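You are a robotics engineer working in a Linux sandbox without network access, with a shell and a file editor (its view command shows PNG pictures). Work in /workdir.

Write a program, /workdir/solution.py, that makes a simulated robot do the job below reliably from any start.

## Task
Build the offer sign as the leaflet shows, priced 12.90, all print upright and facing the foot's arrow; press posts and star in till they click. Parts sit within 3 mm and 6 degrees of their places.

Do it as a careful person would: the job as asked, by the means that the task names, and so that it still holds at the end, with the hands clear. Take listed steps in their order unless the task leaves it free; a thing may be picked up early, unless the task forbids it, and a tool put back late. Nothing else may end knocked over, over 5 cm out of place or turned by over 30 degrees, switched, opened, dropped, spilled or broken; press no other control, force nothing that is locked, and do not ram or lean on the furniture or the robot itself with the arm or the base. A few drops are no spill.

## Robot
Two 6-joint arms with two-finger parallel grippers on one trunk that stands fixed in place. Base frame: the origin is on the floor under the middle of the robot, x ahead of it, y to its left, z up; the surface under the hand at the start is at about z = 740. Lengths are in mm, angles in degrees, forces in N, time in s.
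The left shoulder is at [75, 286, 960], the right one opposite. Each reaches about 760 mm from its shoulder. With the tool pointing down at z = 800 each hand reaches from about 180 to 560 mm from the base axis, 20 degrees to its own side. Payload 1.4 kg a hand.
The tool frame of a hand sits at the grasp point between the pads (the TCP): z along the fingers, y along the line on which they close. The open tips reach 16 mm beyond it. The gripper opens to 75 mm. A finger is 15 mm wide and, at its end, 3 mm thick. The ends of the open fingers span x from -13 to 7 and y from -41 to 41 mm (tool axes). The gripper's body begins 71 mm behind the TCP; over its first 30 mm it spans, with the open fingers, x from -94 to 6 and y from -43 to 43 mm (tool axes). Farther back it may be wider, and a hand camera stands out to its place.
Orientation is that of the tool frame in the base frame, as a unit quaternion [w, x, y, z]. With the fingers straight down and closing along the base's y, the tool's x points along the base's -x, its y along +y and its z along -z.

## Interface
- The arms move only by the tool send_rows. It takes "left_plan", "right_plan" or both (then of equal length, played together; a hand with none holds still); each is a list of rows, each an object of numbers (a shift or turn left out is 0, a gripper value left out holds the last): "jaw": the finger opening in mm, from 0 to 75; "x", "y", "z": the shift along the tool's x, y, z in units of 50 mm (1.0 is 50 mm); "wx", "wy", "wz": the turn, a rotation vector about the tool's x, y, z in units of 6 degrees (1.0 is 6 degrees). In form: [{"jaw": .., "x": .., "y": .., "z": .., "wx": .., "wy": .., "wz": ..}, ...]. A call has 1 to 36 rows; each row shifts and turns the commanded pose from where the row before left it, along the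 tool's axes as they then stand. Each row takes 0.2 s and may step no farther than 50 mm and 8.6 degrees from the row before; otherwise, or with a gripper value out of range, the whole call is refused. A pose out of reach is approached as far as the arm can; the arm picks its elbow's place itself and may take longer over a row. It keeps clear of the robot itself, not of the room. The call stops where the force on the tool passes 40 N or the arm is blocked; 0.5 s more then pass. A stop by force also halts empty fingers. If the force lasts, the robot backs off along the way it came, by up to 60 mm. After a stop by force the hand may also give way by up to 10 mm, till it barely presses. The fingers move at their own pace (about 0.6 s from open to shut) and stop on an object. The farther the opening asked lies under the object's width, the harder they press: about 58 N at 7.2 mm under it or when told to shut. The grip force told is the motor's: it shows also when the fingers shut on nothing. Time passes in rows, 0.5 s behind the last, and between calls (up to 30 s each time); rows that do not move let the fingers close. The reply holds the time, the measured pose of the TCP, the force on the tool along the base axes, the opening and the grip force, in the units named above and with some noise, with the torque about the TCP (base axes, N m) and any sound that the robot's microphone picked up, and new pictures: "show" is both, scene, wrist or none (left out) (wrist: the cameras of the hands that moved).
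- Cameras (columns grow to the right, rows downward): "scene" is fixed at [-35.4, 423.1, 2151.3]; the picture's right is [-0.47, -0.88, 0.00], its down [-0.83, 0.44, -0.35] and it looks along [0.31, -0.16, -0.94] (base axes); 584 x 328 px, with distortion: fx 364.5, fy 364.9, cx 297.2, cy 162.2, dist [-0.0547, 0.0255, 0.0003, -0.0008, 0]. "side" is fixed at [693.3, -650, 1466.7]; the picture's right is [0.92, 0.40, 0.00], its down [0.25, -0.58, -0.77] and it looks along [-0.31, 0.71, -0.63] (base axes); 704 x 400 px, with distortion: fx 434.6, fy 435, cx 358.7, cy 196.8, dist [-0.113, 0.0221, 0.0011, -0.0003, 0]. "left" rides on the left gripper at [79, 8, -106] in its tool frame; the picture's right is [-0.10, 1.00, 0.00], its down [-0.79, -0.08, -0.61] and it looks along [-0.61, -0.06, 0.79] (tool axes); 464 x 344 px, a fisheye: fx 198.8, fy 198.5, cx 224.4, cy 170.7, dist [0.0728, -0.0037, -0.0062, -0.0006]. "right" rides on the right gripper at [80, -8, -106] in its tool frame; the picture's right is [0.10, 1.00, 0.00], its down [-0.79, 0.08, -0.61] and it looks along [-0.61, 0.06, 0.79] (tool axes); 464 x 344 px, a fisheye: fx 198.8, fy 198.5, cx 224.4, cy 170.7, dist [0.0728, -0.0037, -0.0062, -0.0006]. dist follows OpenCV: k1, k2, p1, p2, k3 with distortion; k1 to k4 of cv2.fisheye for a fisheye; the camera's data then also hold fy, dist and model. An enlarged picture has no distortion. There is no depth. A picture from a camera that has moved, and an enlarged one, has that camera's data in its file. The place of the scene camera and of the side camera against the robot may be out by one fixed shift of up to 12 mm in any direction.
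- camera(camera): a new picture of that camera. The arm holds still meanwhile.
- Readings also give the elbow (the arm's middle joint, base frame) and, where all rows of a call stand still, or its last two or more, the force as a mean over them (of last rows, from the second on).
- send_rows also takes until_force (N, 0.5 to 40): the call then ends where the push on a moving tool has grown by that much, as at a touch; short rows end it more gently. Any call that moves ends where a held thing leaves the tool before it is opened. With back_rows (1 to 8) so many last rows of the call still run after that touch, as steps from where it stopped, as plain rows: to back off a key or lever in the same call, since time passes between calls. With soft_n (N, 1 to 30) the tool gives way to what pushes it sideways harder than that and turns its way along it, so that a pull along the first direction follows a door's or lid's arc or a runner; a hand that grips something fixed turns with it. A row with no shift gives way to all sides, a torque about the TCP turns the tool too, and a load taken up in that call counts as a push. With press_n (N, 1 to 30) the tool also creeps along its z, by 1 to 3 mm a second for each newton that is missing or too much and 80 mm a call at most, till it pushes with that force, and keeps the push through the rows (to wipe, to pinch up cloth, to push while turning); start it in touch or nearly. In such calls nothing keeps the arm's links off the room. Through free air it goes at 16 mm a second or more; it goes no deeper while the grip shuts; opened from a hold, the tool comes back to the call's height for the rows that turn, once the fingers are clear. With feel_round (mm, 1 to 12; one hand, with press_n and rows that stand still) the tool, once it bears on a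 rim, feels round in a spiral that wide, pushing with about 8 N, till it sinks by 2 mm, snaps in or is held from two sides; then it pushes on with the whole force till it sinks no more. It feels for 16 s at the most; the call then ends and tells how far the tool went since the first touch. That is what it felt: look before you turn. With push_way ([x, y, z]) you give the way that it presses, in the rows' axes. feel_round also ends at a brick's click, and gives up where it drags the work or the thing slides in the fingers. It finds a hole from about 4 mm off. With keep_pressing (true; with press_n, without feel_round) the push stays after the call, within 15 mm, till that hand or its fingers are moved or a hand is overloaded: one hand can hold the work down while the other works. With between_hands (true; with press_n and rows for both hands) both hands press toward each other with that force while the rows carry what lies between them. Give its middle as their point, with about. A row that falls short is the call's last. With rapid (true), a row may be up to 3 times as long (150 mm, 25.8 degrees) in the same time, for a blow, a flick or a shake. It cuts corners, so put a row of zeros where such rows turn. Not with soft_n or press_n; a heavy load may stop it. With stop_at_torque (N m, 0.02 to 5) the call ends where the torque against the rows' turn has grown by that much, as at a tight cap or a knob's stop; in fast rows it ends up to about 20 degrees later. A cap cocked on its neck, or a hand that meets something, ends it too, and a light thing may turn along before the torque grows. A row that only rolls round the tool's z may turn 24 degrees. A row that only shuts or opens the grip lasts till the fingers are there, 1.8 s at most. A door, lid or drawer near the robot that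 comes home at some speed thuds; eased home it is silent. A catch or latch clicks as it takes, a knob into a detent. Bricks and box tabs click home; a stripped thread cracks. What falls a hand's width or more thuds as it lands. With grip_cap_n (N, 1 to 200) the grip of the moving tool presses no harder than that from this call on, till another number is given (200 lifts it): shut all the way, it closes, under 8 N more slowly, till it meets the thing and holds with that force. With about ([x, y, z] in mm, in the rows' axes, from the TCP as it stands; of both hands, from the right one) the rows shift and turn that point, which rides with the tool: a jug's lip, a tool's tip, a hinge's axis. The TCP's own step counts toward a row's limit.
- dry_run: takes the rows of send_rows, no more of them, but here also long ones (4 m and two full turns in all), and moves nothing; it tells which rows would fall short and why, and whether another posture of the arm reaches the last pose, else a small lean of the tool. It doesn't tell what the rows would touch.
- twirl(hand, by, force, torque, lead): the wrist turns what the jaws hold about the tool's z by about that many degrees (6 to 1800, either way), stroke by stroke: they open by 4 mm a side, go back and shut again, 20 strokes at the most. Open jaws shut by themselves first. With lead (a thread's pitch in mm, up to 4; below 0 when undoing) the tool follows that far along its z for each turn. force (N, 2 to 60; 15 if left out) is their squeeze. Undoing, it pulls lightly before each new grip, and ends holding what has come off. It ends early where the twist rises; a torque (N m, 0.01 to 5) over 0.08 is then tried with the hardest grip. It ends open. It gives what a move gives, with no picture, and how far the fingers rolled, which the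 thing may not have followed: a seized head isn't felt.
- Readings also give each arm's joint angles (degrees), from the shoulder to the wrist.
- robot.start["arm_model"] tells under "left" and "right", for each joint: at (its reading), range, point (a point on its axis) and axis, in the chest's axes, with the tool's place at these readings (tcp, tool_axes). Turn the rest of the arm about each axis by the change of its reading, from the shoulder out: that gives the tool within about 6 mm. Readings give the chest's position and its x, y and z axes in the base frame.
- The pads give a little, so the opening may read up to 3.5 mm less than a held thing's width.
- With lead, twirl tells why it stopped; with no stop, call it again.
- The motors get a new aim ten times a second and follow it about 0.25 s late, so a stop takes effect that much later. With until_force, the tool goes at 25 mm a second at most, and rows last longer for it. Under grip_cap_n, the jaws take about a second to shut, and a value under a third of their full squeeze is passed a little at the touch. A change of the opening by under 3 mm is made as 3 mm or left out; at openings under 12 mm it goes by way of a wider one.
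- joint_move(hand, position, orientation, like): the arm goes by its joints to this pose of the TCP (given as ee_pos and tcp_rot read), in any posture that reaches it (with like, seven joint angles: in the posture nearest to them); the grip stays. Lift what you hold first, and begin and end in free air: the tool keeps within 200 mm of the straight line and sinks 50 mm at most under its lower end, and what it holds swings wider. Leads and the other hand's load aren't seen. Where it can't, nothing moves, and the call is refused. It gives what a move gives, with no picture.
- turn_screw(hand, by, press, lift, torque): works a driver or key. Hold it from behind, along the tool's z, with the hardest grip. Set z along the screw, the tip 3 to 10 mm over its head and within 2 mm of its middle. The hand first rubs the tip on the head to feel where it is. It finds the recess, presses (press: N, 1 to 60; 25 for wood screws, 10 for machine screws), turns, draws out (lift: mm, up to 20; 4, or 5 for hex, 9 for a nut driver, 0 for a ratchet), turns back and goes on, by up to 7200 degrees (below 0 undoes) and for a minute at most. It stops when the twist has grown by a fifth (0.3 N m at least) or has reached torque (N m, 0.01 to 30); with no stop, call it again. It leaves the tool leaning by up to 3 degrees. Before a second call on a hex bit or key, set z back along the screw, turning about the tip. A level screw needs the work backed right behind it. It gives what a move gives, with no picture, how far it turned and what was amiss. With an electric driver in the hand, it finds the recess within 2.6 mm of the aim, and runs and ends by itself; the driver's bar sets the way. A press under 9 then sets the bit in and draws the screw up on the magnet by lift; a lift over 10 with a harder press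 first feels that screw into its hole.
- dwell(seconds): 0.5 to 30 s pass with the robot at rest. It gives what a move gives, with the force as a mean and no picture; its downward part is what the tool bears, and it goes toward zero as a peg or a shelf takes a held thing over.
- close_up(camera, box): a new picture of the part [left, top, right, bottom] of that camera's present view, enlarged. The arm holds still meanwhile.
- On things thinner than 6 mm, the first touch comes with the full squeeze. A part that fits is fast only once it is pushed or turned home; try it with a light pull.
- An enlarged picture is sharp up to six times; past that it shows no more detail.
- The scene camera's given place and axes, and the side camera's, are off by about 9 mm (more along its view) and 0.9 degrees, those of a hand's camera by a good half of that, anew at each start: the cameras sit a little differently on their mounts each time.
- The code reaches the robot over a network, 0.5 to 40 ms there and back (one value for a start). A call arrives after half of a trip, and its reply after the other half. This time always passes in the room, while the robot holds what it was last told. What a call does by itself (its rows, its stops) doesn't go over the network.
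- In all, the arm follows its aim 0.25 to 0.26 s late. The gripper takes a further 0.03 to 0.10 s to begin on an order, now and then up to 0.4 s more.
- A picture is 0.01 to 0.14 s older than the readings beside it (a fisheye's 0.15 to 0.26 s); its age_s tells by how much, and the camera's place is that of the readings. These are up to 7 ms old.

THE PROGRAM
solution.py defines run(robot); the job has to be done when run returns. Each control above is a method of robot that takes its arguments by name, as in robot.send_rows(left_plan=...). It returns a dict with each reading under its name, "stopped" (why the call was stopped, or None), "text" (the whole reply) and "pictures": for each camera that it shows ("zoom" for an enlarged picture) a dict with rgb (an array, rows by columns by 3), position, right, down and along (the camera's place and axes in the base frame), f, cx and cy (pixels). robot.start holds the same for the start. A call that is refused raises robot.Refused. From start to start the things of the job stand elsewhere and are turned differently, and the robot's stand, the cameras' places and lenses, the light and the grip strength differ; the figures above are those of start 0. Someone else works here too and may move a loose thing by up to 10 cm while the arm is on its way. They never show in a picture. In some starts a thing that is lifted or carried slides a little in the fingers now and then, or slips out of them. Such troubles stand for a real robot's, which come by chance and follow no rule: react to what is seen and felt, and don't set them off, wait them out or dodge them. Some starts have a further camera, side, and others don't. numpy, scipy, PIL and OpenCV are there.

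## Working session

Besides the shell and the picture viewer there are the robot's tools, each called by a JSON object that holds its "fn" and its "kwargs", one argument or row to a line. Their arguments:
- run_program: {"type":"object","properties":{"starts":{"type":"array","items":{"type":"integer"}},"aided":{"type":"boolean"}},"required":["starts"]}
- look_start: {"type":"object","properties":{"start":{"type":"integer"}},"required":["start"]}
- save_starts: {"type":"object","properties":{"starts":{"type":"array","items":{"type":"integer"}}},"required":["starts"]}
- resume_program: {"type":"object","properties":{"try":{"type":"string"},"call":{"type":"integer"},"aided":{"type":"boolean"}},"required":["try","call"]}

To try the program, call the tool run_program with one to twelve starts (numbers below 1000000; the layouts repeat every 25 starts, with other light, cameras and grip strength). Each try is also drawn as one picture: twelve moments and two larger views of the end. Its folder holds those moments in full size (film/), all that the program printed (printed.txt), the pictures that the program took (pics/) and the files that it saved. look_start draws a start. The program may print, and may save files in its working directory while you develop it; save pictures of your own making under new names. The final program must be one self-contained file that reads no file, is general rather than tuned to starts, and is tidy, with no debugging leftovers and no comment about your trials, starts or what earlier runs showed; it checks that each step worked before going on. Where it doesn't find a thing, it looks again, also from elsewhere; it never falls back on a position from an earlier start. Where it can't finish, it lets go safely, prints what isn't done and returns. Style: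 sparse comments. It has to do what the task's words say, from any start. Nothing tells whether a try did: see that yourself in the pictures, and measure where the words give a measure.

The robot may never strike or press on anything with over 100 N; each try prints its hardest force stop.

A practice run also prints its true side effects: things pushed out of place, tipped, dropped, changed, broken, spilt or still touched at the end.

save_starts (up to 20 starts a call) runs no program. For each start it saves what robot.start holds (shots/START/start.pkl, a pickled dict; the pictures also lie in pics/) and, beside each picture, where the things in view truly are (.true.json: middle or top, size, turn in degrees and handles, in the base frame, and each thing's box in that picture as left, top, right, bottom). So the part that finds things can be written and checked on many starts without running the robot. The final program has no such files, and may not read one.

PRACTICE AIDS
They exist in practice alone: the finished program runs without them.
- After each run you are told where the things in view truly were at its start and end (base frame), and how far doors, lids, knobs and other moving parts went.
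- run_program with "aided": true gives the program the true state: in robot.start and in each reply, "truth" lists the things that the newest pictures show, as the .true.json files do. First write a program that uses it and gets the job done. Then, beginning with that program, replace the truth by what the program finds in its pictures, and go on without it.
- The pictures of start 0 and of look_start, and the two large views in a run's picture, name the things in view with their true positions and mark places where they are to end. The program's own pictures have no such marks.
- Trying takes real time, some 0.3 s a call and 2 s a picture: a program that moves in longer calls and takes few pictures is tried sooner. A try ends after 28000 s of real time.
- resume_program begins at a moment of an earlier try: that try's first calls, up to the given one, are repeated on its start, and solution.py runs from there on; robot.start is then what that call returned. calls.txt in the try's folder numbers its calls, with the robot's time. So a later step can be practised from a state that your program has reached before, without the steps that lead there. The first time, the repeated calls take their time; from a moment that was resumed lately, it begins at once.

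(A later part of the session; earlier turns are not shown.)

```bash
cd /workdir && cat src/a_geom.py src/b_shapes.py src/c_fit.py
```

```text
"""Builds the offer sign with two soft arms, guided by edge models fitted to the hand cameras' pictures."""
import functools
import itertools
from typing import NamedTuple

import cv2
import numpy as np
from scipy.ndimage import maximum_filter1d
from scipy.sparse.csgraph import dijkstra
from scipy.spatial import ConvexHull
from scipy.spatial.distance import cdist
from scipy.spatial.transform import Rotation


class Trouble(Exception):
    """A step did not work out."""


# ---------------------------------------------------------------- poses (mm, degrees)

DEG = np.pi / 180
EX, EY, EZ = np.eye(3)
TABLE = 740.0


def rot(v):
    return cv2.Rodrigues(np.asarray(v, float) * DEG)[0]


def rotvec(R):
    v = np.array([R[2, 1] - R[1, 2], R[0, 2] - R[2, 0], R[1, 0] - R[0, 1]]) / 2
    s, c = np.linalg.norm(v), (np.trace(R) - 1) / 2
    if s < 1e-6 and c < 0:
        return cv2.Rodrigues(np.ascontiguousarray(R))[0].ravel() / DEG
    return v * np.arctan2(s, c) / max(s, 1e-12) / DEG


def pose(p=(0, 0, 0), R=None):
    M = np.eye(4)
    M[:3, 3] = p
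    if R is not None:
        M[:3, :3] = R
    return M


def shift(x=0.0, y=0.0, z=0.0):
    return pose((x, y, z))


def turn(x=0.0, y=0.0, z=0.0, about=(0, 0, 0)):
    R = rot((x, y, z))
    return pose(about - R @ np.asarray(about, float), R)


def inv(M):
    return pose(-M[:3, :3].T @ M[:3, 3], M[:3, :3].T)


def many(make, *values):
    return np.array([make(*v) for v in itertools.product(*values)])


def spread(poses, P):
    """The points in each of the poses."""
    return P[:, :3] @ np.swapaxes(poses[..., :3, :3], -1, -2) + poses[..., None, :3, 3]


def apply(M, P):
    return np.asarray(P, float) @ M[:3, :3].T + M[:3, 3]


def step(d):
    return pose(d[:3], rot(d[3:]))


def delta(A, B):
    """B as seen from A: shift and rotation vector."""
    D = inv(A) @ B
    return np.r_[D[:3, 3], rotvec(D[:3, :3])]


def blend(A, B, t):
    return A @ step(delta(A, B) * t)


def flat(x, y, yaw, z=TABLE):
    return pose((x, y, z), rot((0, 0, yaw)))


def yaw_of(M):
    return np.arctan2(M[1, 0], M[0, 0]) / DEG


def tilt_of(M):
    return np.arccos(np.clip(M[2, 2], -1, 1)) / DEG


def wrap(a):
    return (a + 180) % 360 - 180


def norm(v):
    return float(np.linalg.norm(v))


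def cross(a, b):
    return a[..., [1, 2, 0]] * b[..., [2, 0, 1]] - a[..., [2, 0, 1]] * b[..., [1, 2, 0]]


def tool(p, yaw=0.0, pitch=0.0, roll=0.0):
    """Fingers down, the camera toward -x turned by yaw; pitch leans them away from the camera's side."""
    return pose(p, rot((0, 0, yaw)) @ rot((0, -pitch, 0)) @ rot((roll, 0, 0)) @ np.diag([-1.0, 1, -1]))


# ---------------------------------------------------------------- shapes: origin under the middle, print toward -y

def span(half, count):
    return np.linspace(-half, half, count)


class Shape:
    """Convex solids with their colours, edges to fit, boxes to keep clear of, and coloured spots to search for."""

    def __init__(self):
        self.planes, self.corners, self.colours, self.edges, self.boxes, self.spots = [], [], [], [], [], []

    def solid(self, points, colour=None):
        points = np.array(points, float)
        planes = np.unique(ConvexHull(points).equations.round(5), axis=0)
        self.planes.append(planes)
        self.corners.append(points)
        self.colours.append(colour)
        return self

    def line(self, *points, closed=False):
        points = list(points) + list(points[:1]) * closed
        self.edges += [np.array(pair, float) for pair in zip(points, points[1:])]
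        return self

    def rect(self, x0, x1, y0, y1, z):
        return self.line((x0, y0, z), (x1, y0, z), (x1, y1, z), (x0, y1, z), closed=True)

    def ring(self, x, y, z, r):
        return self.line(*[(x + r * np.cos(a), y + r * np.sin(a), z) for a in np.arange(16) * np.pi / 8], closed=True)

    def bound(self, *limits):
        limits = np.reshape(limits, (3, 2))
        self.boxes.append((limits.mean(1), np.ptp(limits, axis=1) / 2))
        return self

    def spot(self, colour, xs, ys, zs):
        self.spots += [(colour, p) for p in itertools.product(xs, ys, zs)]
        return self

    def rim(self, x, y, z):
        self.spot('table', span(x - 10, int(x / 16)), (-y, y), [z])
        return self.spot('table', (-x, x), span(y - 14, 2 + int(y / 20)), [z])

    def block(self, x0, x1, y0, y1, z0, z1, colour=None):
        return self.bound(x0, x1, y0, y1, z0, z1).solid(list(itertools.product((x0, x1), (y0, y1), (z0, z1))), colour)

    def box(self, x0, x1, y0, y1, z0, z1, colour=None, bottom=True):
        self.block(x0, x1, y0, y1, z0, z1, colour).rect(x0, x1, y0, y1, z1)
        if bottom:
            self.rect(x0, x1, y0, y1, z0)
        for x, y in itertools.product((x0, x1), (y0, y1)):
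            self.line((x, y, z0), (x, y, z1))
        return self


class Frame:
    """A pose relative to a parent."""

    def __init__(self, name, local, shape=None, parent=None):
        self.name, self.local, self.shape, self.parent = name, local, shape, parent

    @property
    def pose(self):
        return self.local if self.parent is None else self.parent.pose @ self.local

    def chain(self):
        return [self] + (self.parent.chain() if self.parent else [])

    def attach(self, parent):
        self.local = self.pose if parent is None else inv(parent.pose) @ self.pose
        self.parent = parent


SOCKET_X, SOCKET_TOP, SOCKET_FLOOR = 106.0, 34.0, 12.0
POST_TOP, PIN_TOP = 185.0, 197.0
POCKETS = (-66.4, -24.1, 24.1, 66.4)
STAR_MIDDLE = 47.0


def foot_shape():
    s = Shape().box(-129.6, 129.6, -44.8, 44.8, 0, 11.4, 'dark')
    for x in (-SOCKET_X, SOCKET_X):
        s.box(x - 17.9, x + 17.9, -14.95, 14.95, 11.4, SOCKET_TOP, 'dark').rect(x - 12.35, x + 12.35, -9.4, 9.4, SOCKET_TOP)
    s.spot('dark', span(120, 8), (-35, 0, 35), [10]).spot('yellow', (-7, 7), (-25, -30), [10]).rim(142, 57, 10)
    arrow = [(0, -42.7), (26, -19.7), (-26, -19.7)]
    return s.solid([(x, y, z) for x, y in arrow for z in (11, 11.6)], 'yellow').line(*[(x, y, 11.6) for x, y in arrow], closed=True)


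def post_shape():
    s = Shape().block(-5.8, 5.8, -3, 3, 0, POST_TOP).block(-12, 12, -9, 9, 0, 22).rect(-12, 12, -9, 9, 0)
    for y in (-1, 1):
        s.block(-12, 12, 3 * y, 9 * y, 0, POST_TOP).rect(-12, 12, 4.55 * y, 9 * y, POST_TOP)
        for x in (-12, 12):
            s.line((x, 9 * y, 0), (x, 9 * y, POST_TOP)).line((x, 3 * y, 22), (x, 3 * y, POST_TOP - 10))
    return s.block(-2.5, 2.5, -2.5, 2.5, POST_TOP, PIN_TOP - 1).spot('white', [0], (-6, 6), [182])


def cassette_shape():
    s = Shape().box(-92, 92, -9, 9, 0, 24, 'dark')
    for x in (-1, 1):
        s.box(87.4 * x, 99.5 * x, -2.5, 2.5, 0, 76, 'dark')
    for x in POCKETS:
        s.rect(x - 19.65, x + 19.65, -3, 3, 24)
    return s.spot('dark', span(90, 10), [0], [20]).spot('dark', (-93, 93), [0], (40, 50, 70)).rim(114, 23, 10)


def rail_shape():
    s = Shape().box(-120, 120, -11, 11, 0, 18, 'dark').rect(-15.5, 15.5, -3.1, 3.1, 18)
    s.spot('dark', span(114, 12), (-5, 5), [10]).rim(132, 22, 10)
    return s.ring(SOCKET_X, 0, 18, 4.7).ring(-SOCKET_X, 0, 18, 4.7)


def star_shape():
    def point(k):
        r = 26 if k % 2 else 34
        return r * np.sin(k * np.pi / 12), STAR_MIDDLE + r * np.cos(k * np.pi / 12)

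    s = Shape().block(-15, 15, -2.5, 2.5, 0, STAR_MIDDLE, 'orange').bound(-32, 32, -2.5, 2.5, 20, 80)
    for corners in [range(1, 24, 2)] + [(k - 1, k, k + 1) for k in range(0, 24, 2)]:
        s.solid([(x, y, z) for x, z in map(point, corners) for y in (-2.5, 2.5)], 'orange')
    outline = [point(k) for k in range(-9, 10)] + [(15, 17), (15, 0), (-15, 0), (-15, 17)]
    for y in (-2.5, 2.5):
        s.line(*[(x, y, z) for x, z in outline[:-4]]).line(*[(x, y, z) for x, z in outline[-4:]])
    return s.spot('orange', (-20, 0, 20), [0], (32, 62))


def plate_shape(length, height, colour):
    s = Shape().box(-length / 2, length / 2, -2.5, 2.5, 0, height, colour)
    return s if colour == 'white' else s.spot(colour, span(length / 2 - 8, 2 + length // 30), [0], [height - 10])


def block_shape(length, width, height):
    s = Shape().box(-length / 2, length / 2, -width / 2, width / 2, 0, height, 'wood')
    s.spot('wood', span(length / 2 - 8, 7), span(width / 2 - 8, 4), [height])
    return s.rim(length / 2 + 14, width / 2 + 14, 10)


def leaflet_shape():
    face = [(-210, 0, 0), (210, 0, 0), (210, 148, 257), (-210, 148, 257)]
    s = Shape().solid(face + [(x, y + 1, z) for x, y, z in face], 'white').line(*face, closed=True)
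    for z in range(0, 257, 32):
        s.bound(-210, 210, 0.577 * z, 260, 0, min(z + 32, 257))
    for z in (10, 100, 180, 240):
        s.spot('white', (-200, 200) if z > 10 else span(200, 8), [0.577 * z], [z])
    s.spot('dark', (60, 100, 150, 180), [23], [40]).spot('table', span(200, 9), [-15], [0])
    return s.spot('table', (-225, 225), (0, 30), [0])


def finger_shape(side):
    """In the tool's axes, with the pad at y = 0."""
    def points(*P):
        return [(x, y * side, z) for x, y, z in P]

    a, b, c, d = (5, 0, 16), (5, 2.8, 16), (-7.3, 0, 16), (-7.3, 2.8, 16)
    kink, outer, inner, bend = (5, 7.3, -10.1), (5.5, 23.6, -50), (5, 3.2, -50), (5, 0, -10.1)
    heel, fin = (-25.9, 0, -10.1), (-45.4, 2.2, -25)
    s = Shape().solid(points(a, b, c, d, kink, bend, heel, (-25.9, 6.3, -10.1)), 'dark')
    s.solid(points(kink, bend, heel, (-25.9, 6.3, -10.1), fin, outer, inner, (-45.4, 4.2, -50), (-45.4, 21.6, -50)), 'dark')
    return s.line(*points(outer, kink, b, a, bend)).line(*points(a, c, heel, fin)).line(*points(b, d, c))


FOOT, POST, CASSETTE, RAIL, STAR = foot_shape(), post_shape(), cassette_shape(), rail_shape(), star_shape()
NAME, HEADER, TILE = plate_shape(199, 42, 'white'), plate_shape(199, 42, 'red'), plate_shape(38, 64, 'yellow')
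POST_BLOCK, SLAT_BLOCK, TILE_BLOCK = block_shape(150, 70, 34), block_shape(230, 150, 20), block_shape(210, 105, 22)
LEAFLET = leaflet_shape()
FINGERS = finger_shape(1), finger_shape(-1)
PALM = Shape().block(-60, 16, -62, 62, -95, -52, 'dark').block(-75, 0, -38, 38, -180, -95, 'dark')

# ---------------------------------------------------------------- fitting shapes to pictures

COLOURS = [None, 'dark', 'yellow', 'red', 'orange', 'white', 'wood']


def ramp(v, lo, hi):
    return np.clip((v - lo) / (hi - lo), 0, 1)


def colour_masks(rgb):
    """How much each pixel looks like each colour, judged against the teal of the table."""
    smooth = cv2.GaussianBlur(rgb.astype(np.float32), (0, 0), 0.8)
    red, green, blue = np.log(smooth + 10).transpose(2, 0, 1)
    a, b, v = red - green, blue - green, smooth.max(2)
    teal = (a < -0.11) & (a > -0.5) & (np.abs(b) < 0.15) & (v > 55)
    if teal.mean() > 0.04:
        a, b, v = a - np.median(a[teal]) - 0.22, b - np.median(b[teal]) + 0.02, v / np.median(v[teal])
    else:
        v = v / 140
    strong = ramp(-b, 0.45, 0.65)
    return {'table': ramp(-a, 0.11, 0.16) * ramp(b, -0.2, -0.12) * ramp(v, 0.35, 0.5),
            'dark': ramp(-v, -0.85, -0.68) * ramp(b, -0.25, -0.15) * np.maximum(ramp(a, -0.18, -0.12), ramp(-v, -0.5, -0.35)),
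            'yellow': strong * ramp(-a, -0.42, -0.3),
            'orange': strong * ramp(a, 0.28, 0.38) * ramp(-a, -0.8, -0.65),
            'red': ramp(a, 0.35, 0.55) * ramp(b, -0.8, -0.6),
            'wood': ramp(a, 0.06, 0.12) * ramp(-a, -0.42, -0.32) * ramp(-b, 0.12, 0.19) * ramp(b, -0.7, -0.55),
            'white': ramp(a, -0.13, -0.06) * ramp(-a, -0.18, -0.11) * ramp(b, -0.25, -0.17) * ramp(v, 0.6, 0.8)}


class View:
    """An enlarged (pinhole) picture and the frame of the camera that took it."""

    def __init__(self, picture, camera):
        self.rgb, self.camera = np.ascontiguousarray(picture['rgb']), camera
        self.f, self.centre = picture['f'], np.array([picture['cx'], picture['cy']]) - 0.5
        self.size = np.array(self.rgb.shape[1::-1])
        smooth = cv2.GaussianBlur(self.rgb.astype(np.float32), (0, 0), 0.8)
        self.tone = 60 * np.log(smooth + 25)
        self.masks = {}

    def project(self, P):
        d = apply(inv(self.camera.pose), P)
        return d[..., :2] / np.maximum(d[..., 2:], 1e-3) * self.f + self.centre, d[..., 2]

    def rays(self, uv):
        d = np.c_[(uv - self.centre) / self.f, np.ones(len(uv))] @ self.camera.pose[:3, :3].T
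        return d / np.linalg.norm(d, axis=1)[:, None]

    def inside(self, uv, margin=2):
        return np.all((uv > margin) & (uv < self.size - 1 - margin), axis=-1)

    def mask(self, colour):
        if not self.masks:
            self.masks = colour_masks(self.rgb)
        return self.masks[colour]


def sample(image, uv):
    uv = uv.astype(np.float32)
    return cv2.remap(image, uv[..., 0], uv[..., 1], cv2.INTER_LINEAR, borderMode=cv2.BORDER_REPLICATE)


def cast(origin, rays, frames):
    """For each ray: how far it goes, and the frame's number and the colour of the solid that it meets."""
    depth, owner, colour = np.full(len(rays), np.inf), np.full(len(rays), -1), np.zeros(len(rays), int)
    for i, frame in enumerate(frames):
        M = inv(frame.pose)
        o, d = apply(M, origin), rays @ M[:3, :3].T
        for planes, corners, name in zip(frame.shape.planes, frame.shape.corners, frame.shape.colours):
            middle = corners.mean(0)
            off = middle - o
            radius2 = ((corners - middle) ** 2).sum(1).max()
            near = np.flatnonzero(off @ off - np.maximum(d @ off, 0) ** 2 < radius2)
            if not len(near):
                continue
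            slope = planes[:, :3] @ d[near].T
            t = -(planes[:, :3] @ o + planes[:, 3])[:, None] / np.where(np.abs(slope) < 1e-9, 1e-9, slope)
            enter, leave = np.where(slope < 0, t, -np.inf).max(0), np.where(slope >= 0, t, np.inf).min(0)
            hit = (enter < leave - 0.05) & (enter > 0) & (enter < depth[near])
            depth[near[hit]], owner[near[hit]], colour[near[hit]] = enter[hit], i, COLOURS.index(name)
    return depth, owner, colour


class Edges:
    """Points on the visible edges of some frames in one view, with the picture's profile across each."""

    def __init__(self, view, targets, scene, free, gap):
        self.view = view
        eye = view.camera.pose[:3, 3]
        P, D, who = [], [], []
        for i, frame in enumerate(targets):
            ends = apply(frame.pose, frame.shape.edges)
            uv, z = view.project(ends)
            length = np.linalg.norm(ends[:, 1] - ends[:, 0], axis=1)
            pixels = np.where(z.min(1) > 20, np.linalg.norm(uv[:, 1] - uv[:, 0], axis=1), length * view.f / 80)
            count = np.where(pixels > 4, np.clip(np.maximum(pixels / gap, np.minimum(pixels / 5, 4)), 1, 300), 0).astype(int)
            k = np.repeat(np.arange(len(ends)), count)
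            t = (np.arange(len(k)) - np.repeat(np.cumsum(count) - count, count) + 0.5) / count[k]
            margin = np.minimum(0.3, 2.5 / np.maximum(pixels[k], 1))
            along = ends[k, 1] - ends[k, 0]
            P.append(ends[k, 0] + (margin + t * (1 - 2 * margin))[:, None] * along)
            D.append(along / length[k, None])
            who.append(np.full(len(k), i))
        P, D, who = np.concatenate(P), np.concatenate(D), np.concatenate(who)
        uv, z = view.project(P)
        keep = (z > 20) & view.inside(uv, 4)
        P, D, who, uv = P[keep], D[keep], who[keep], uv[keep]
        tangent = view.project(P + 0.1 * D)[0] - uv
        tangent /= np.linalg.norm(tangent, axis=1)[:, None] + 1e-12
        normal = tangent[:, ::-1] * [1, -1]
        rays = view.rays(np.r_[uv, uv - 2 * normal, uv + 2 * normal])
        depth, owner, colour = [a.reshape(3, -1) for a in cast(eye, rays, scene)]
        distance = np.linalg.norm(P - eye, axis=1)
        own = owner == np.array([scene.index(f) for f in targets])[who]
        keep = (depth[0] > distance - 0.7) & np.all(own[1:] | (depth[1:] > distance - 6), axis=0)
        self.P, self.who, self.uv, self.normal, self.tangent = P[keep], who[keep], uv[keep], normal[keep], tangent[keep]
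        self.sides = np.where(own[1:], colour[1:], 0)[:, keep]
        self.outside = ~own[1:, keep]
        self.J = self.jacobian(targets, free)

    def jacobian(self, targets, free):
        C = self.view.camera.pose
        d = apply(inv(C), self.P)
        g = np.c_[self.normal, -(self.normal * d[:, :2]).sum(1) / d[:, 2]] * self.view.f / d[:, 2:] @ C[:3, :3].T
        J = np.zeros((len(g), 6 * len(free)))
        for k, frame in enumerate(free):
            sign = np.array([frame in t.chain() for t in targets], float)[self.who] - (frame in self.view.camera.chain())
            M = frame.pose
            J[:, 6 * k:6 * k + 6] = sign[:, None] * np.c_[g @ M[:3, :3], cross(self.P - M[:3, 3], g) @ M[:3, :3] * DEG]
        return J

    def profile(self, reach):
        """How much each pixel across each point looks like that edge (0 to 1), and the raw contrast there."""
        offsets = np.arange(-reach - 3, reach + 4)
        uv = self.uv[:, None] + offsets[None, :, None] * self.normal[:, None]
        rows = [sample(self.view.tone, uv + t * self.tangent[:, None]) for t in (-2.5, 0, 2.5)]
        mean = sum(rows) / 3
        across = np.linalg.norm(mean[:, 4:-2] - mean[:, 2:-4], axis=2) / 2
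        askew = np.linalg.norm(rows[2] - rows[0], axis=2)[:, 3:-3] / 5
        peak = (across >= maximum_filter1d(across, 3, axis=1)) & self.view.inside(uv[:, 3:-3], 1)
        contrast = np.maximum(across - 1.5 * askew, 0)
        score = peak * contrast ** 2 / (contrast ** 2 + 2.5)
        for index in np.unique(self.sides[self.sides > 0]):
            match = sample(self.view.mask(COLOURS[index]), uv)
            for side, (here, there) in enumerate([(match[:, 1:-5], match[:, 5:-1]), (match[:, 5:-1], match[:, 1:-5])]):
                rows = self.sides[side] == index
                score[rows] *= 0.25 + 0.75 * here[rows]
                rows &= self.outside[1 - side]
                score[rows] *= 1 - 0.4 * there[rows]
        return score, across


class Belief:
    """The joint uncertainty of all frames: a shift and a turn for each, in its own axes."""

    def __init__(self):
        self.frames, self.cov = [], np.zeros((0, 0))

    def slots(self, frames):
        return np.concatenate([6 * self.frames.index(f) + np.arange(6) for f in frames])

    def loosen(self, frame, sigmas, keep=1.0):
        if frame not in self.frames:
            self.frames.append(frame)
            self.cov = np.pad(self.cov, (0, 6))
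        k = self.slots([frame])
        self.cov[k] *= keep
        self.cov[:, k] *= keep
        self.cov[k, k] += np.square(sigmas)


class Fit:
    """Moves the frames, within their uncertainty, until the targets' edges lie on the pictures' edges."""

    def __init__(self, belief, jobs, scene, tries=300):
        self.belief, self.jobs, self.scene = belief, jobs, scene
        involved = [f for view, targets in jobs for t in [view.camera, *targets] for f in t.chain()]
        self.free = [f for f in belief.frames if f in involved]
        k = belief.slots(self.free)
        variance, axes = np.linalg.eigh(belief.cov[np.ix_(k, k)])
        sigma, axes = np.sqrt(variance[variance > 1e-6]), axes[:, variance > 1e-6]
        self.root, self.gain = axes * sigma, belief.cov[:, k] @ axes / sigma
        self.means, self.state = [f.local for f in belief.frames], np.zeros(len(sigma))
        if tries:
            self.search(tries)
        for width in (2.5, 1.5, 1.0):
            self.refine(width)

    def collect(self, gap):
        self.sets = [Edges(view, targets, self.scene, self.free, gap) for view, targets in self.jobs]
        self.targets = [targets[i] for e, (_, targets) in zip(self.sets, self.jobs) for i in e.who]
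        return np.concatenate([e.J for e in self.sets]) @ self.root

    def profiles(self, reach):
        return [np.concatenate(a) for a in zip(*[e.profile(reach) for e in self.sets if len(e.P)])]

    def move(self, state):
        self.state = state
        for frame, mean, d in zip(self.belief.frames, self.means, (self.gain @ state).reshape(-1, 6)):
            frame.local = mean @ step(d)

    def undo(self):
        self.move(0 * self.state)

    def accept(self):
        self.belief.cov = self.belief.cov - self.gain @ (np.eye(len(self.state)) - self.cov) @ self.gain.T

    def search(self, tries):
        J = self.collect(13)
        if len(J) < 6:
            return
        effect, axes = np.linalg.eigh(J.T @ J)
        axes = axes[:, effect >= min(1.0, effect[-1])]
        J = (J @ axes).astype(np.float32)
        reach = int(np.clip(3 * np.percentile(np.linalg.norm(J, axis=1), 85) + 4, 8, 90))
        score = self.profiles(reach)[0]
        x = np.arange(-reach, reach + 1, dtype=np.float32)
        H = np.random.default_rng(0).normal(size=(tries, J.shape[1])) * np.linspace(0, 1.7, tries)[:, None] ** 0.5

        def cells():
            return np.arange(len(J)) * len(x) + np.clip(np.rint(H.astype(np.float32) @ J.T), -reach, reach).astype(int) + reach

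        for width, share in ((reach / 6, 1), (reach / 10, 1), (3, 0.3), (2, 0.3), (1.3, 1)):
            width = max(width, 1.3)
            kernel = np.exp(-0.5 * ((x[:, None] - x) / width) ** 2)
            mass = (score @ kernel).astype(np.float32)
            pull = (((score * x) @ kernel - mass * x) / (mass + 0.3)).astype(np.float32).ravel()
            gain = np.linalg.inv(J.T @ J * (0.125 / width ** 2) + np.eye(J.shape[1]))
            for _ in range(5):
                H = H + (pull[cells()] @ J * (0.25 / width ** 2) - H) @ gain
            merit = np.minimum(mass, 1).ravel()[cells()].sum(1) - 0.7 * (H * H).sum(1)
            H = H[np.argsort(-merit)[:max(1, int(len(H) * share))]]
        self.move(axes @ H[0])

    def refine(self, width, reach=7):
        J = self.collect(8)
        self.cov, self.weights = np.eye(len(self.state)), np.zeros(len(J))
        if not len(J):
            return
        score, across = self.profiles(reach)
        left, right = np.roll(across, 1, axis=1), np.roll(across, -1, axis=1)
        x = np.arange(-reach, reach + 1) + np.clip((right - left) / (2 * (2 * across - left - right) + 1e-9), -0.5, 0.5)
        rows, d = np.arange(len(J)), np.zeros(J.shape[1])
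        for _ in range(6):
            miss = x - (J @ d)[:, None]
            likely = score * np.exp(-0.5 * (miss / width) ** 2)
            best = likely.argmax(1)
            self.weights = likely[rows, best]
            weighted = J.T * self.weights * 0.5
            self.cov = np.linalg.inv(weighted @ J + np.eye(len(d)))
            d = d + self.cov @ (weighted @ miss[rows, best] - self.state - d)
        self.move(self.state + d)

    def support(self, *frames):
        """The share of these frames' edge points that the pictures bear out; next to none if few are in view."""
        w = self.weights[np.array([t in frames for t in self.targets], bool)]
        return float(w.sum() / (len(w) + 4))
```

```bash
cd /workdir && cat src/d_find.py | cut -c1-220 && cat src/e_arm.py
```

```text
# ---------------------------------------------------------------- finding things on the table

CELL = 4.0
GRID = np.stack(np.meshgrid(np.arange(0, 1100, CELL), np.arange(-720, 840, CELL), indexing='ij'), axis=-1)
RIM = 65


def inset(outline, P):
    """How far inside a convex outline points lie."""
    return -(P[..., :2] @ outline[:, :2].T + outline[:, 2]).max(-1)


class Plan:
    """Pictures redrawn as maps of the table: at a given height, from -1 (not that colour) to 1, or 0 if unseen."""

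    def __init__(self, views, hands):
        self.views, self.layers, self.clear = views, {}, []
        for view in views:
            uv = np.stack(np.meshgrid(*[np.arange(0, n, 4) for n in view.size]), axis=-1)
            free = np.isinf(cast(view.camera.pose[:3, 3], view.rays(uv.reshape(-1, 2)), hands)[0])
            free = cv2.erode(free.reshape(uv.shape[:2]).astype(np.float32), np.ones((5, 5)))
            self.clear.append(cv2.resize(free, tuple(view.size.tolist())))

    def layer(self, colour, height):
        if (colour, height) not in self.layers:
            total, seen = 0, 0
            for view, clear in zip(self.views, self.clear):
                uv, depth = view.project(np.dstack([GRID, np.full(GRID.shape[:2], TABLE + height)]))
                uv = np.clip(uv, -9, 999)
                weight = (view.inside(uv) & (depth > 20)) * sample(clear, uv)
                total, seen = total + weight * (2 * sample(view.mask(colour), uv) - 1), seen + weight
            self.layers[colour, height] = cv2.GaussianBlur((total / np.maximum(seen, 1)).astype(np.float32), (0, 0), 0.7)
        return self.layers[colour, height]

    def table(self):
        """The outline of as much of the table as is in view."""
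        teal = cv2.erode((self.layer('table', 0) > 0.5).astype(np.uint8), np.ones((3, 3)))
        count, labels, stats, _ = cv2.connectedComponentsWithStats(teal)
        areas = stats[1:, cv2.CC_STAT_AREA]
        if count < 2 or areas.max() < 400:
            raise Trouble('the table is not in view')
        hull = ConvexHull(GRID[np.isin(labels, 1 + np.flatnonzero(areas > 0.2 * areas.max()))]).equations
        return hull - [0, 0, CELL]

    def candidates(self, family, others, within=None):
        """The best poses, clear of other things, for a thing and the parts that stand in it; with their scores."""
        spots = [(colour, apply(inv(family[0].pose) @ f.pose, p)) for f in family for colour, p in f.shape.spots]
        colours = [colour for colour, _ in spots]
        weights = np.array([colours.count(c) ** -0.5 for c in colours])
        layers = [self.layer(c, round(p[2] / 10) * 10) * np.float32(w) for (c, p), w in zip(spots, weights / weights.sum())]
        places, yaws = GRID[RIM // 2:-RIM // 2, RIM // 2:-RIM // 2], np.arange(0, 360, 4)
        rows, columns = places.shape[:2]
        layers, scores = [np.pad(layer, RIM) for layer in layers], np.zeros((len(yaws), rows, columns), np.float32)
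        for score, yaw in zip(scores, yaws):
            offsets = np.rint(apply(turn(z=yaw), [p for _, p in spots])[:, :2] / CELL).astype(int) + RIM + RIM // 2
            for layer, (i, j) in zip(layers, offsets):
                score += layer[i:i + rows, j:j + columns]
        scores[:, inset(self.table(), places) < 5] = -1
        for other in others:
            scores[:, np.all(np.abs(apply(inv(other.pose), np.dstack([places, np.full((rows, columns), TABLE)]))
                                    - other.shape.boxes[0][0])[..., :2] < other.shape.boxes[0][1][:2] + 6, axis=2)] = -1
        if within:
            scores[:, np.linalg.norm(places - family[0].pose[:2, 3], axis=2) > within] = -1
        found = []
        for _ in range(4):
            k, i, j = np.unravel_index(scores.argmax(), scores.shape)
            found.append((float(scores[k, i, j]), flat(*places[i, j], yaws[k])))
            scores[np.abs(wrap(yaws - yaws[k])) < 40, max(i - 15, 0):i + 15, max(j - 15, 0):j + 15] = -1
        return found

    def find(self, family, others, within=None):
        """The candidate that colours and fitted edges bear out best, or None."""
        thing, before, best = family[0], family[0].local, (0.9, None)
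        found = self.candidates(family, others, within)
        for score, thing.local in found:
            if score > max(found[0][0] - 0.4, 0.25):
                belief = Belief()
                belief.loosen(thing, (5, 5, 0, 0, 0, 2.5))
                rating = score + Fit(belief, [(view, family) for view in self.views], family, 150).support(*family)
                if rating > best[0]:
                    best = rating, thing.local
        thing.local = before
        return best[1]


# how dark a tile is, on a grid of 4 mm from its top left
FIGURES = {'0': '0045300 0674740 1820480 2810391 3810391 2810391 1830581 0575841 0145311',
           '1': '0026300 0589500 0419500 0008500 0007500 0007500 0007500 1558752 1344442',
           '2': '0145400 0763770 1410380 0000770 0016820 0177100 1771000 3986662 2444442',
           '5': '0455550 0974440 0940000 0856620 1653571 0000273 1310272 1664661 0144310',
           '7': '0554451 0444581 0000560 0003810 0008500 0039200 0068000 1186000 1143100',
           '9': '0156400 1874850 3910490 3810381 1643561 0143361 0210460 1554630 0244200'}


def read_figure(view, face):
    """The figure printed on a tile at this pose, or None."""
    x, z = np.meshgrid(np.arange(-15.5, 16), np.arange(57.5, 18, -1))
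    dark = -sample(view.tone[..., 0], view.project(apply(face, np.dstack([x, 0 * x - 2.5, z])))[0])
    patches = [dark[i:i + 36, j:j + 28].reshape(9, 4, 7, 4).mean((1, 3)).ravel() for i in range(5) for j in range(5)]
    glyphs = [[int(c) for c in glyph.replace(' ', '')] for glyph in FIGURES.values()]
    match = np.corrcoef(glyphs, patches)[:len(glyphs), len(glyphs):].max(1)
    return list(FIGURES)[match.argmax()] if match.max() > 0.88 and np.ptp(dark) > 15 else None
# ---------------------------------------------------------------- the arms

LINKS = [((0, 0, 0), 2), ((20, 0, 0), 1), ((0, 0, 264), 1), ((-60, 0, 245), 1), ((0, 0, 74), 0), ((0, 0, 0), 2)]
GRASP_POINT = shift(44, 0, 166.5)
LOW, HIGH = np.array([-100, -70, 24, -85, -84, -115]), np.array([100, 110, 160, 85, 84, 115])
STIFFNESS = np.array([80, 80, 80, 10, 10, 10]) * DEG
FRICTION = np.array([0.3, 0.75, 0.45, 0.5, 0.5, 0.35])
GIVE = np.array([0.08, 0.09, 0.05, 0.06, 0.06, 0.06])  # the share of a joint's strain that the motor does not read
JOINT_DOUBT = (0.5, 1.0, 1.0, 2.5, 1.6, 3.0)
PLAY = np.array([1.0, 1.0, 1.0, 0.3, 0.3, 0.25])


def spin(axis, angles):
    M = np.tile(np.eye(4), np.shape(angles) + (1, 1))
    i, j = (axis + 1) % 3, (axis + 2) % 3
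    M[..., i, i] = M[..., j, j] = np.cos(angles * DEG)
    M[..., j, i], M[..., i, j] = np.sin(angles * DEG), -np.sin(angles * DEG)
    return M


def forward(base, q):
    """The poses of the six links and of the tool, for one posture or many."""
    poses = [base]
    for k, (offset, axis) in enumerate(LINKS):
        poses.append(poses[-1] @ shift(*offset) @ spin(axis, q[..., k]))
    return poses[1:] + [poses[-1] @ GRASP_POINT]


def inverse(base, G):
    """The posture for one tool pose or many; out of reach, the elbow comes out below its range."""
    W = inv(base) @ G @ inv(GRASP_POINT)
    heading = np.arctan2(W[..., 1, 3], W[..., 0, 3]) / DEG
    W = spin(2, -heading) @ W
    lean = np.arctan2(W[..., 0, 2], W[..., 2, 2]) % (2 * np.pi)
    out, up = W[..., 0, 3] - 20 - 74 * np.sin(lean), W[..., 2, 3] - 74 * np.cos(lean)
    upper, lower = 264, np.hypot(60, 245)
    bend = np.arccos(np.clip((out ** 2 + up ** 2 - upper ** 2 - lower ** 2) / (2 * upper * lower), -1, 1))
    shoulder = np.arctan2(out, up) - np.arctan2(lower * np.sin(bend), upper + lower * np.cos(bend))
    elbow = bend + np.arctan2(60, 245)
    wrist = lean - shoulder - elbow, -np.arcsin(W[..., 1, 2]), np.arctan2(W[..., 1, 0], W[..., 1, 1])
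    return np.stack([heading * DEG, shoulder, elbow, *wrist], axis=-1) / DEG


def sag(q):
    """How far the joints give under the arm's weight beyond what the motors read."""
    a = q * DEG
    lean = a[..., 1:4].sum(-1)
    return np.stack([0 * lean, 0.65 * np.sin(a[..., 1]), 0 * lean, 0.85 * np.sin(lean),
                     0.3 * np.sin(a[..., 4]) * np.cos(lean), 0 * lean], axis=-1)


def room(q):
    """Degrees left to the nearest joint limit."""
    return np.minimum(q - LOW, HIGH - q).min(-1)


def beads(a, b, radius, gap=None):
    count = int(np.ceil(norm(np.subtract(b, a)) / (gap or radius))) + 1
    return np.c_[np.linspace(a, b, count), np.full(count, radius)]


@functools.lru_cache(64)
def hand_beads(opening):
    """Balls that fill the hand, in the tool's axes."""
    rows = [(14, -8, 1.8), (8, -12, 2.2), (1, -17, 2.8), (-7, -24, 3.5), (-16, -32, 5), (-27, -44, 7.5), (-40, -66, 10.5), (-54, -92, 13)]
    balls = [beads((-44, 0, -105), (-44, 0, -165), 31), beads((-82, 0, -100), (-82, 0, -115), 17),
             beads((0, 0, -118), (75, 0, -118), 9, 14), [(88, 4, -118, 19), (88, -4, -118, 19)]]
    for side in (1, -1):
        for z, back, r in rows:
            y = side * (opening / 2 + r)
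            balls.append(beads((5.5 - r, y, z), (back + r, y, z), r, max(1.5 * r, 5.5)))
        for y in np.linspace(6, max(opening / 2 + 10, 28), 3):
            balls.append(beads((-9, side * y, -77), (-79, side * y, -77), 17, 24))
    return np.concatenate(balls)


LINK_BEADS = {1: beads((0, 0, 130), (0, 0, 264), 42), 2: beads((-45, 0, 20), (-60, 0, 245), 42),
              3: np.array([(0, 0, 30, 45), (-45, 0, 45, 36), (-50, 0, 74, 38)], float)}


@functools.cache
def part_beads(shape):
    balls = []
    for middle, half in shape.boxes:
        r = min(half.min(), 12)
        axes = [np.linspace(r - h, h - r, int(np.ceil((h - r) / 7)) + 1) for h in half]
        balls += [(*(middle + p), r) for p in itertools.product(*axes)]
    return np.array(balls)


def read_pose(reply, side):
    w, x, y, z = reply[side + '_tcp_rot']
    return pose(reply[side + '_ee_pos'], Rotation.from_quat([x, y, z, w]).as_matrix())


def camera_pose(picture):
    axes = np.array([picture['right'], picture['down'], picture['along']], float).T
    return pose(picture['position'], Rotation.from_matrix(axes).as_matrix())


class Arm:
    """One arm: its readings, the chain of frames that tells where the hand truly is, and its motion."""

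    def __init__(self, cell, side):
        self.cell, self.side, self.held, self.weight = cell, side, None, 0.0
        start, belief = cell.robot.start, cell.belief
        chest = pose(start['chest position'], np.array(start['chest axes'], float).T)
        self.base = chest @ shift(*start['arm_model'][side]['point'][0][:2])
        self.root, self.joints = Frame('root', self.base), []
        belief.loosen(self.root, (11, 5, 5, 0, 0, 0))
        for (offset, axis), doubt in zip(LINKS, JOINT_DOUBT):
            self.joints.append(Frame('joint', shift(*offset), parent=([self.root] + self.joints)[-1]))
            belief.loosen(self.joints[-1], np.eye(6)[3 + axis] * doubt)
        self.hand = Frame('hand', GRASP_POINT, PALM, self.joints[-1])
        self.fingers = [Frame('finger', np.eye(4), shape, self.hand) for shape in FINGERS]
        self.aim = read_pose(start, side)
        self.lens = start['pictures'][side]
        self.camera = Frame(side, inv(self.aim) @ camera_pose(self.lens), parent=self.hand)
        belief.loosen(self.camera, (4, 4, 4, 0.4, 0.4, 0.4))
        self.q, self.angles, self.bias, self.lost = np.zeros(6), np.zeros(6), np.zeros(6), True
        self.read(start)

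    def read(self, reply):
        self.reading = read_pose(reply, self.side)
        self.opening, self.force = reply[self.side + '_gripper_width'], np.array(reply[self.side + '_ft_force'])
        q = inverse(self.base, self.reading)
        travel = max(np.abs(q - self.q).max() - 0.25, 0)
        self.q = q
        angles = q + sag(q) - (0 if self.lost else GIVE * (self.lead() - self.bias))
        for joint, (_, axis), change in zip(self.joints, LINKS, angles - self.angles):
            joint.local = joint.local @ spin(axis, change)
        self.angles = angles
        keep = np.exp(-travel / 20)
        self.hand.local = blend(GRASP_POINT, self.hand.local, keep)
        self.cell.belief.loosen(self.hand, PLAY * np.sqrt(1 - keep ** 2), keep)
        for finger, side in zip(self.fingers, (1, -1)):
            finger.local = shift(y=side * self.opening / 2)

    def offsets(self):
        return np.array([rotvec(joint.local[:3, :3] @ spin(axis, -angle)[:3, :3])[axis]
                         for joint, (_, axis), angle in zip(self.joints, LINKS, self.q + sag(self.q))])

    def links(self, q):
        poses = forward(self.root.local, q + sag(q) + self.offsets())
        return poses[:6] + [poses[5] @ self.hand.local]

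    def posture(self, G):
        """The readings at which the hand truly lies at G."""
        q = inverse(self.root.local, G @ inv(self.hand.local) @ GRASP_POINT) - self.offsets()
        return q - sag(q)

    def balls(self, q, opening=None, load=None):
        """Middles and radii of balls that fill the arm, and a load (shape, pose in the hand), in each posture."""
        groups = {**LINK_BEADS, 6: hand_beads(self.opening if opening is None else opening)}
        if load:
            balls = part_beads(load[0])
            groups[6] = np.r_[groups[6], np.c_[apply(load[1], balls[:, :3]), balls[:, 3]]]
        links = self.links(np.atleast_2d(q))
        middles = [spread(links[k], balls) for k, balls in groups.items()]
        return np.concatenate(middles, axis=1).astype(np.float32), np.concatenate([b[:, 3] for b in groups.values()])

    def load(self):
        return (self.held.shape, self.held.local) if self.held else None

    def lead(self):
        return inverse(self.base, self.aim) - self.q

    def strain(self, force, point, torque=(0, 0, 0), q=None):
        """How far the aim must lead each joint for the hand to exert a force at a point."""
        links = self.links(self.q if q is None else q)
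        return np.stack([(M[..., :3, axis] * (cross(point - M[..., :3, 3], np.asarray(force, float)) / 1000 + torque)).sum(-1)
                         for M, (_, axis) in zip(links, LINKS)], axis=-1) / STIFFNESS

    def hang(self, q):
        """How far the aim must lead for the arm and its load to rest in a posture."""
        if not self.weight:
            return self.bias
        middle = spread(self.links(q)[-1] @ self.held.local, self.held.shape.boxes[0][0][None])[..., 0, :]
        return self.bias + self.strain(self.weight * EZ, middle, q=q)

    def resync(self):
        """Rows go on from the commanded pose; a joint move to where the hand is makes that pose known."""
        self.aim = forward(self.base, np.clip(self.q + self.hang(self.q), LOW - 2, HIGH + 2))[-1]
        x, y, z, w = Rotation.from_matrix(self.aim[:3, :3]).as_quat()
        try:
            self.cell.call('joint_move', hand=self.side, position=self.aim[:3, 3].tolist(), orientation=[w, x, y, z])
        except self.cell.robot.Refused:
            self.aim = self.reading
        self.lost = False

    def send(self, aims, jaw=None):
        """Plays joint aims, one to a row."""
        if self.lost:
            self.resync()
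        rows, units = [], np.array([50, 50, 50, 6, 6, 6])
        for goal in forward(self.base, np.clip(aims, LOW - [0, 0, 2.5, 2.5, 2.5, 2.5], HIGH + 2.5))[-1]:
            d = delta(self.aim, goal)
            for left in range(int(max(norm(d[:3]) / 48, norm(d[3:]) / 8.3)) + 1, 0, -1):
                d = np.round(delta(self.aim, goal) / left / units, 3)
                rows.append(dict(zip(('x', 'y', 'z', 'wx', 'wy', 'wz'), d.tolist())))
                self.aim = self.aim @ step(d * units)
        if jaw is not None:
            rows[0]['jaw'] = float(jaw)
        for k in range(0, len(rows), 36):
            stopped = self.cell.call('send_rows', **{self.side + '_plan': rows[k:k + 36]})['stopped']
            if stopped:
                self.lost = True
                raise Trouble(f'the {self.side} arm was stopped: {stopped}')

    def hold(self, rows=1, jaw=None):
        self.send([self.q + self.lead()] * rows, jaw)

    def play(self, points, strains=0, rest=1, jaw=None):
        """Goes through joint readings, one to a row; the aim leads by the joints' friction and by these strains."""
        leads = [np.clip(self.lead() - self.hang(self.q), -FRICTION, FRICTION)]
        for change in np.diff(points, axis=0, prepend=[self.q]):
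            leads.append(np.clip(leads[-1] + 3 * change, -FRICTION, FRICTION))
        aims = list(points + self.hang(points) + leads[1:] + strains)
        self.send(aims + aims[-1:] * rest, jaw)
        return leads[-1]

    def follow(self, path, speed=32.0, rest=1, jaw=None, free=True):
        """Goes through joint readings, easing in and out; in free air it learns how far the joints hang."""
        Q = np.vstack([self.q, path])
        Q = np.concatenate([np.linspace(a, b, 2 + int(np.abs(b - a).max()))[k > 0:] for k, (a, b) in enumerate(zip(Q, Q[1:]))])
        tips = forward(self.base, Q)[-1][:, :3, 3]
        lengths = np.maximum(np.linalg.norm(np.diff(tips, axis=0), axis=1), 5 * np.abs(np.diff(Q, axis=0)).max(1))
        way = np.r_[0, np.cumsum(lengths + 1e-6)]
        count = int(way[-1] / speed + np.sqrt(way[-1] / 12)) + 1
        pace = np.minimum(np.minimum(np.arange(count) + 1, count - np.arange(count)), 4)
        points = np.stack([np.interp(np.cumsum(pace) / pace.sum() * way[-1], way, Q[:, k]) for k in range(6)], axis=1)
        lead = self.play(points, 0, rest, jaw)
        moved = free * (np.abs(lead) > 0.99 * FRICTION) & (np.abs(Q[-1] - Q[0]) > 1.5)
        self.bias = np.clip(self.bias + np.clip(0.5 * (Q[-1] - self.q), -1, 1) * moved, -4, 4)

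    def bear(self, strain, rows=3, rest=1):
        """Brings the aim's lead to this strain, from where the joints now stand."""
        aims = list(np.linspace(self.q + self.lead(), self.q + self.hang(self.q) + strain, rows + 1)[1:])
        self.send(aims + aims[-1:] * rest)

    def relax(self):
        self.bear(0, 2 + int(np.abs(self.lead()).max() / 4))
        self.bear(0, 1)
```

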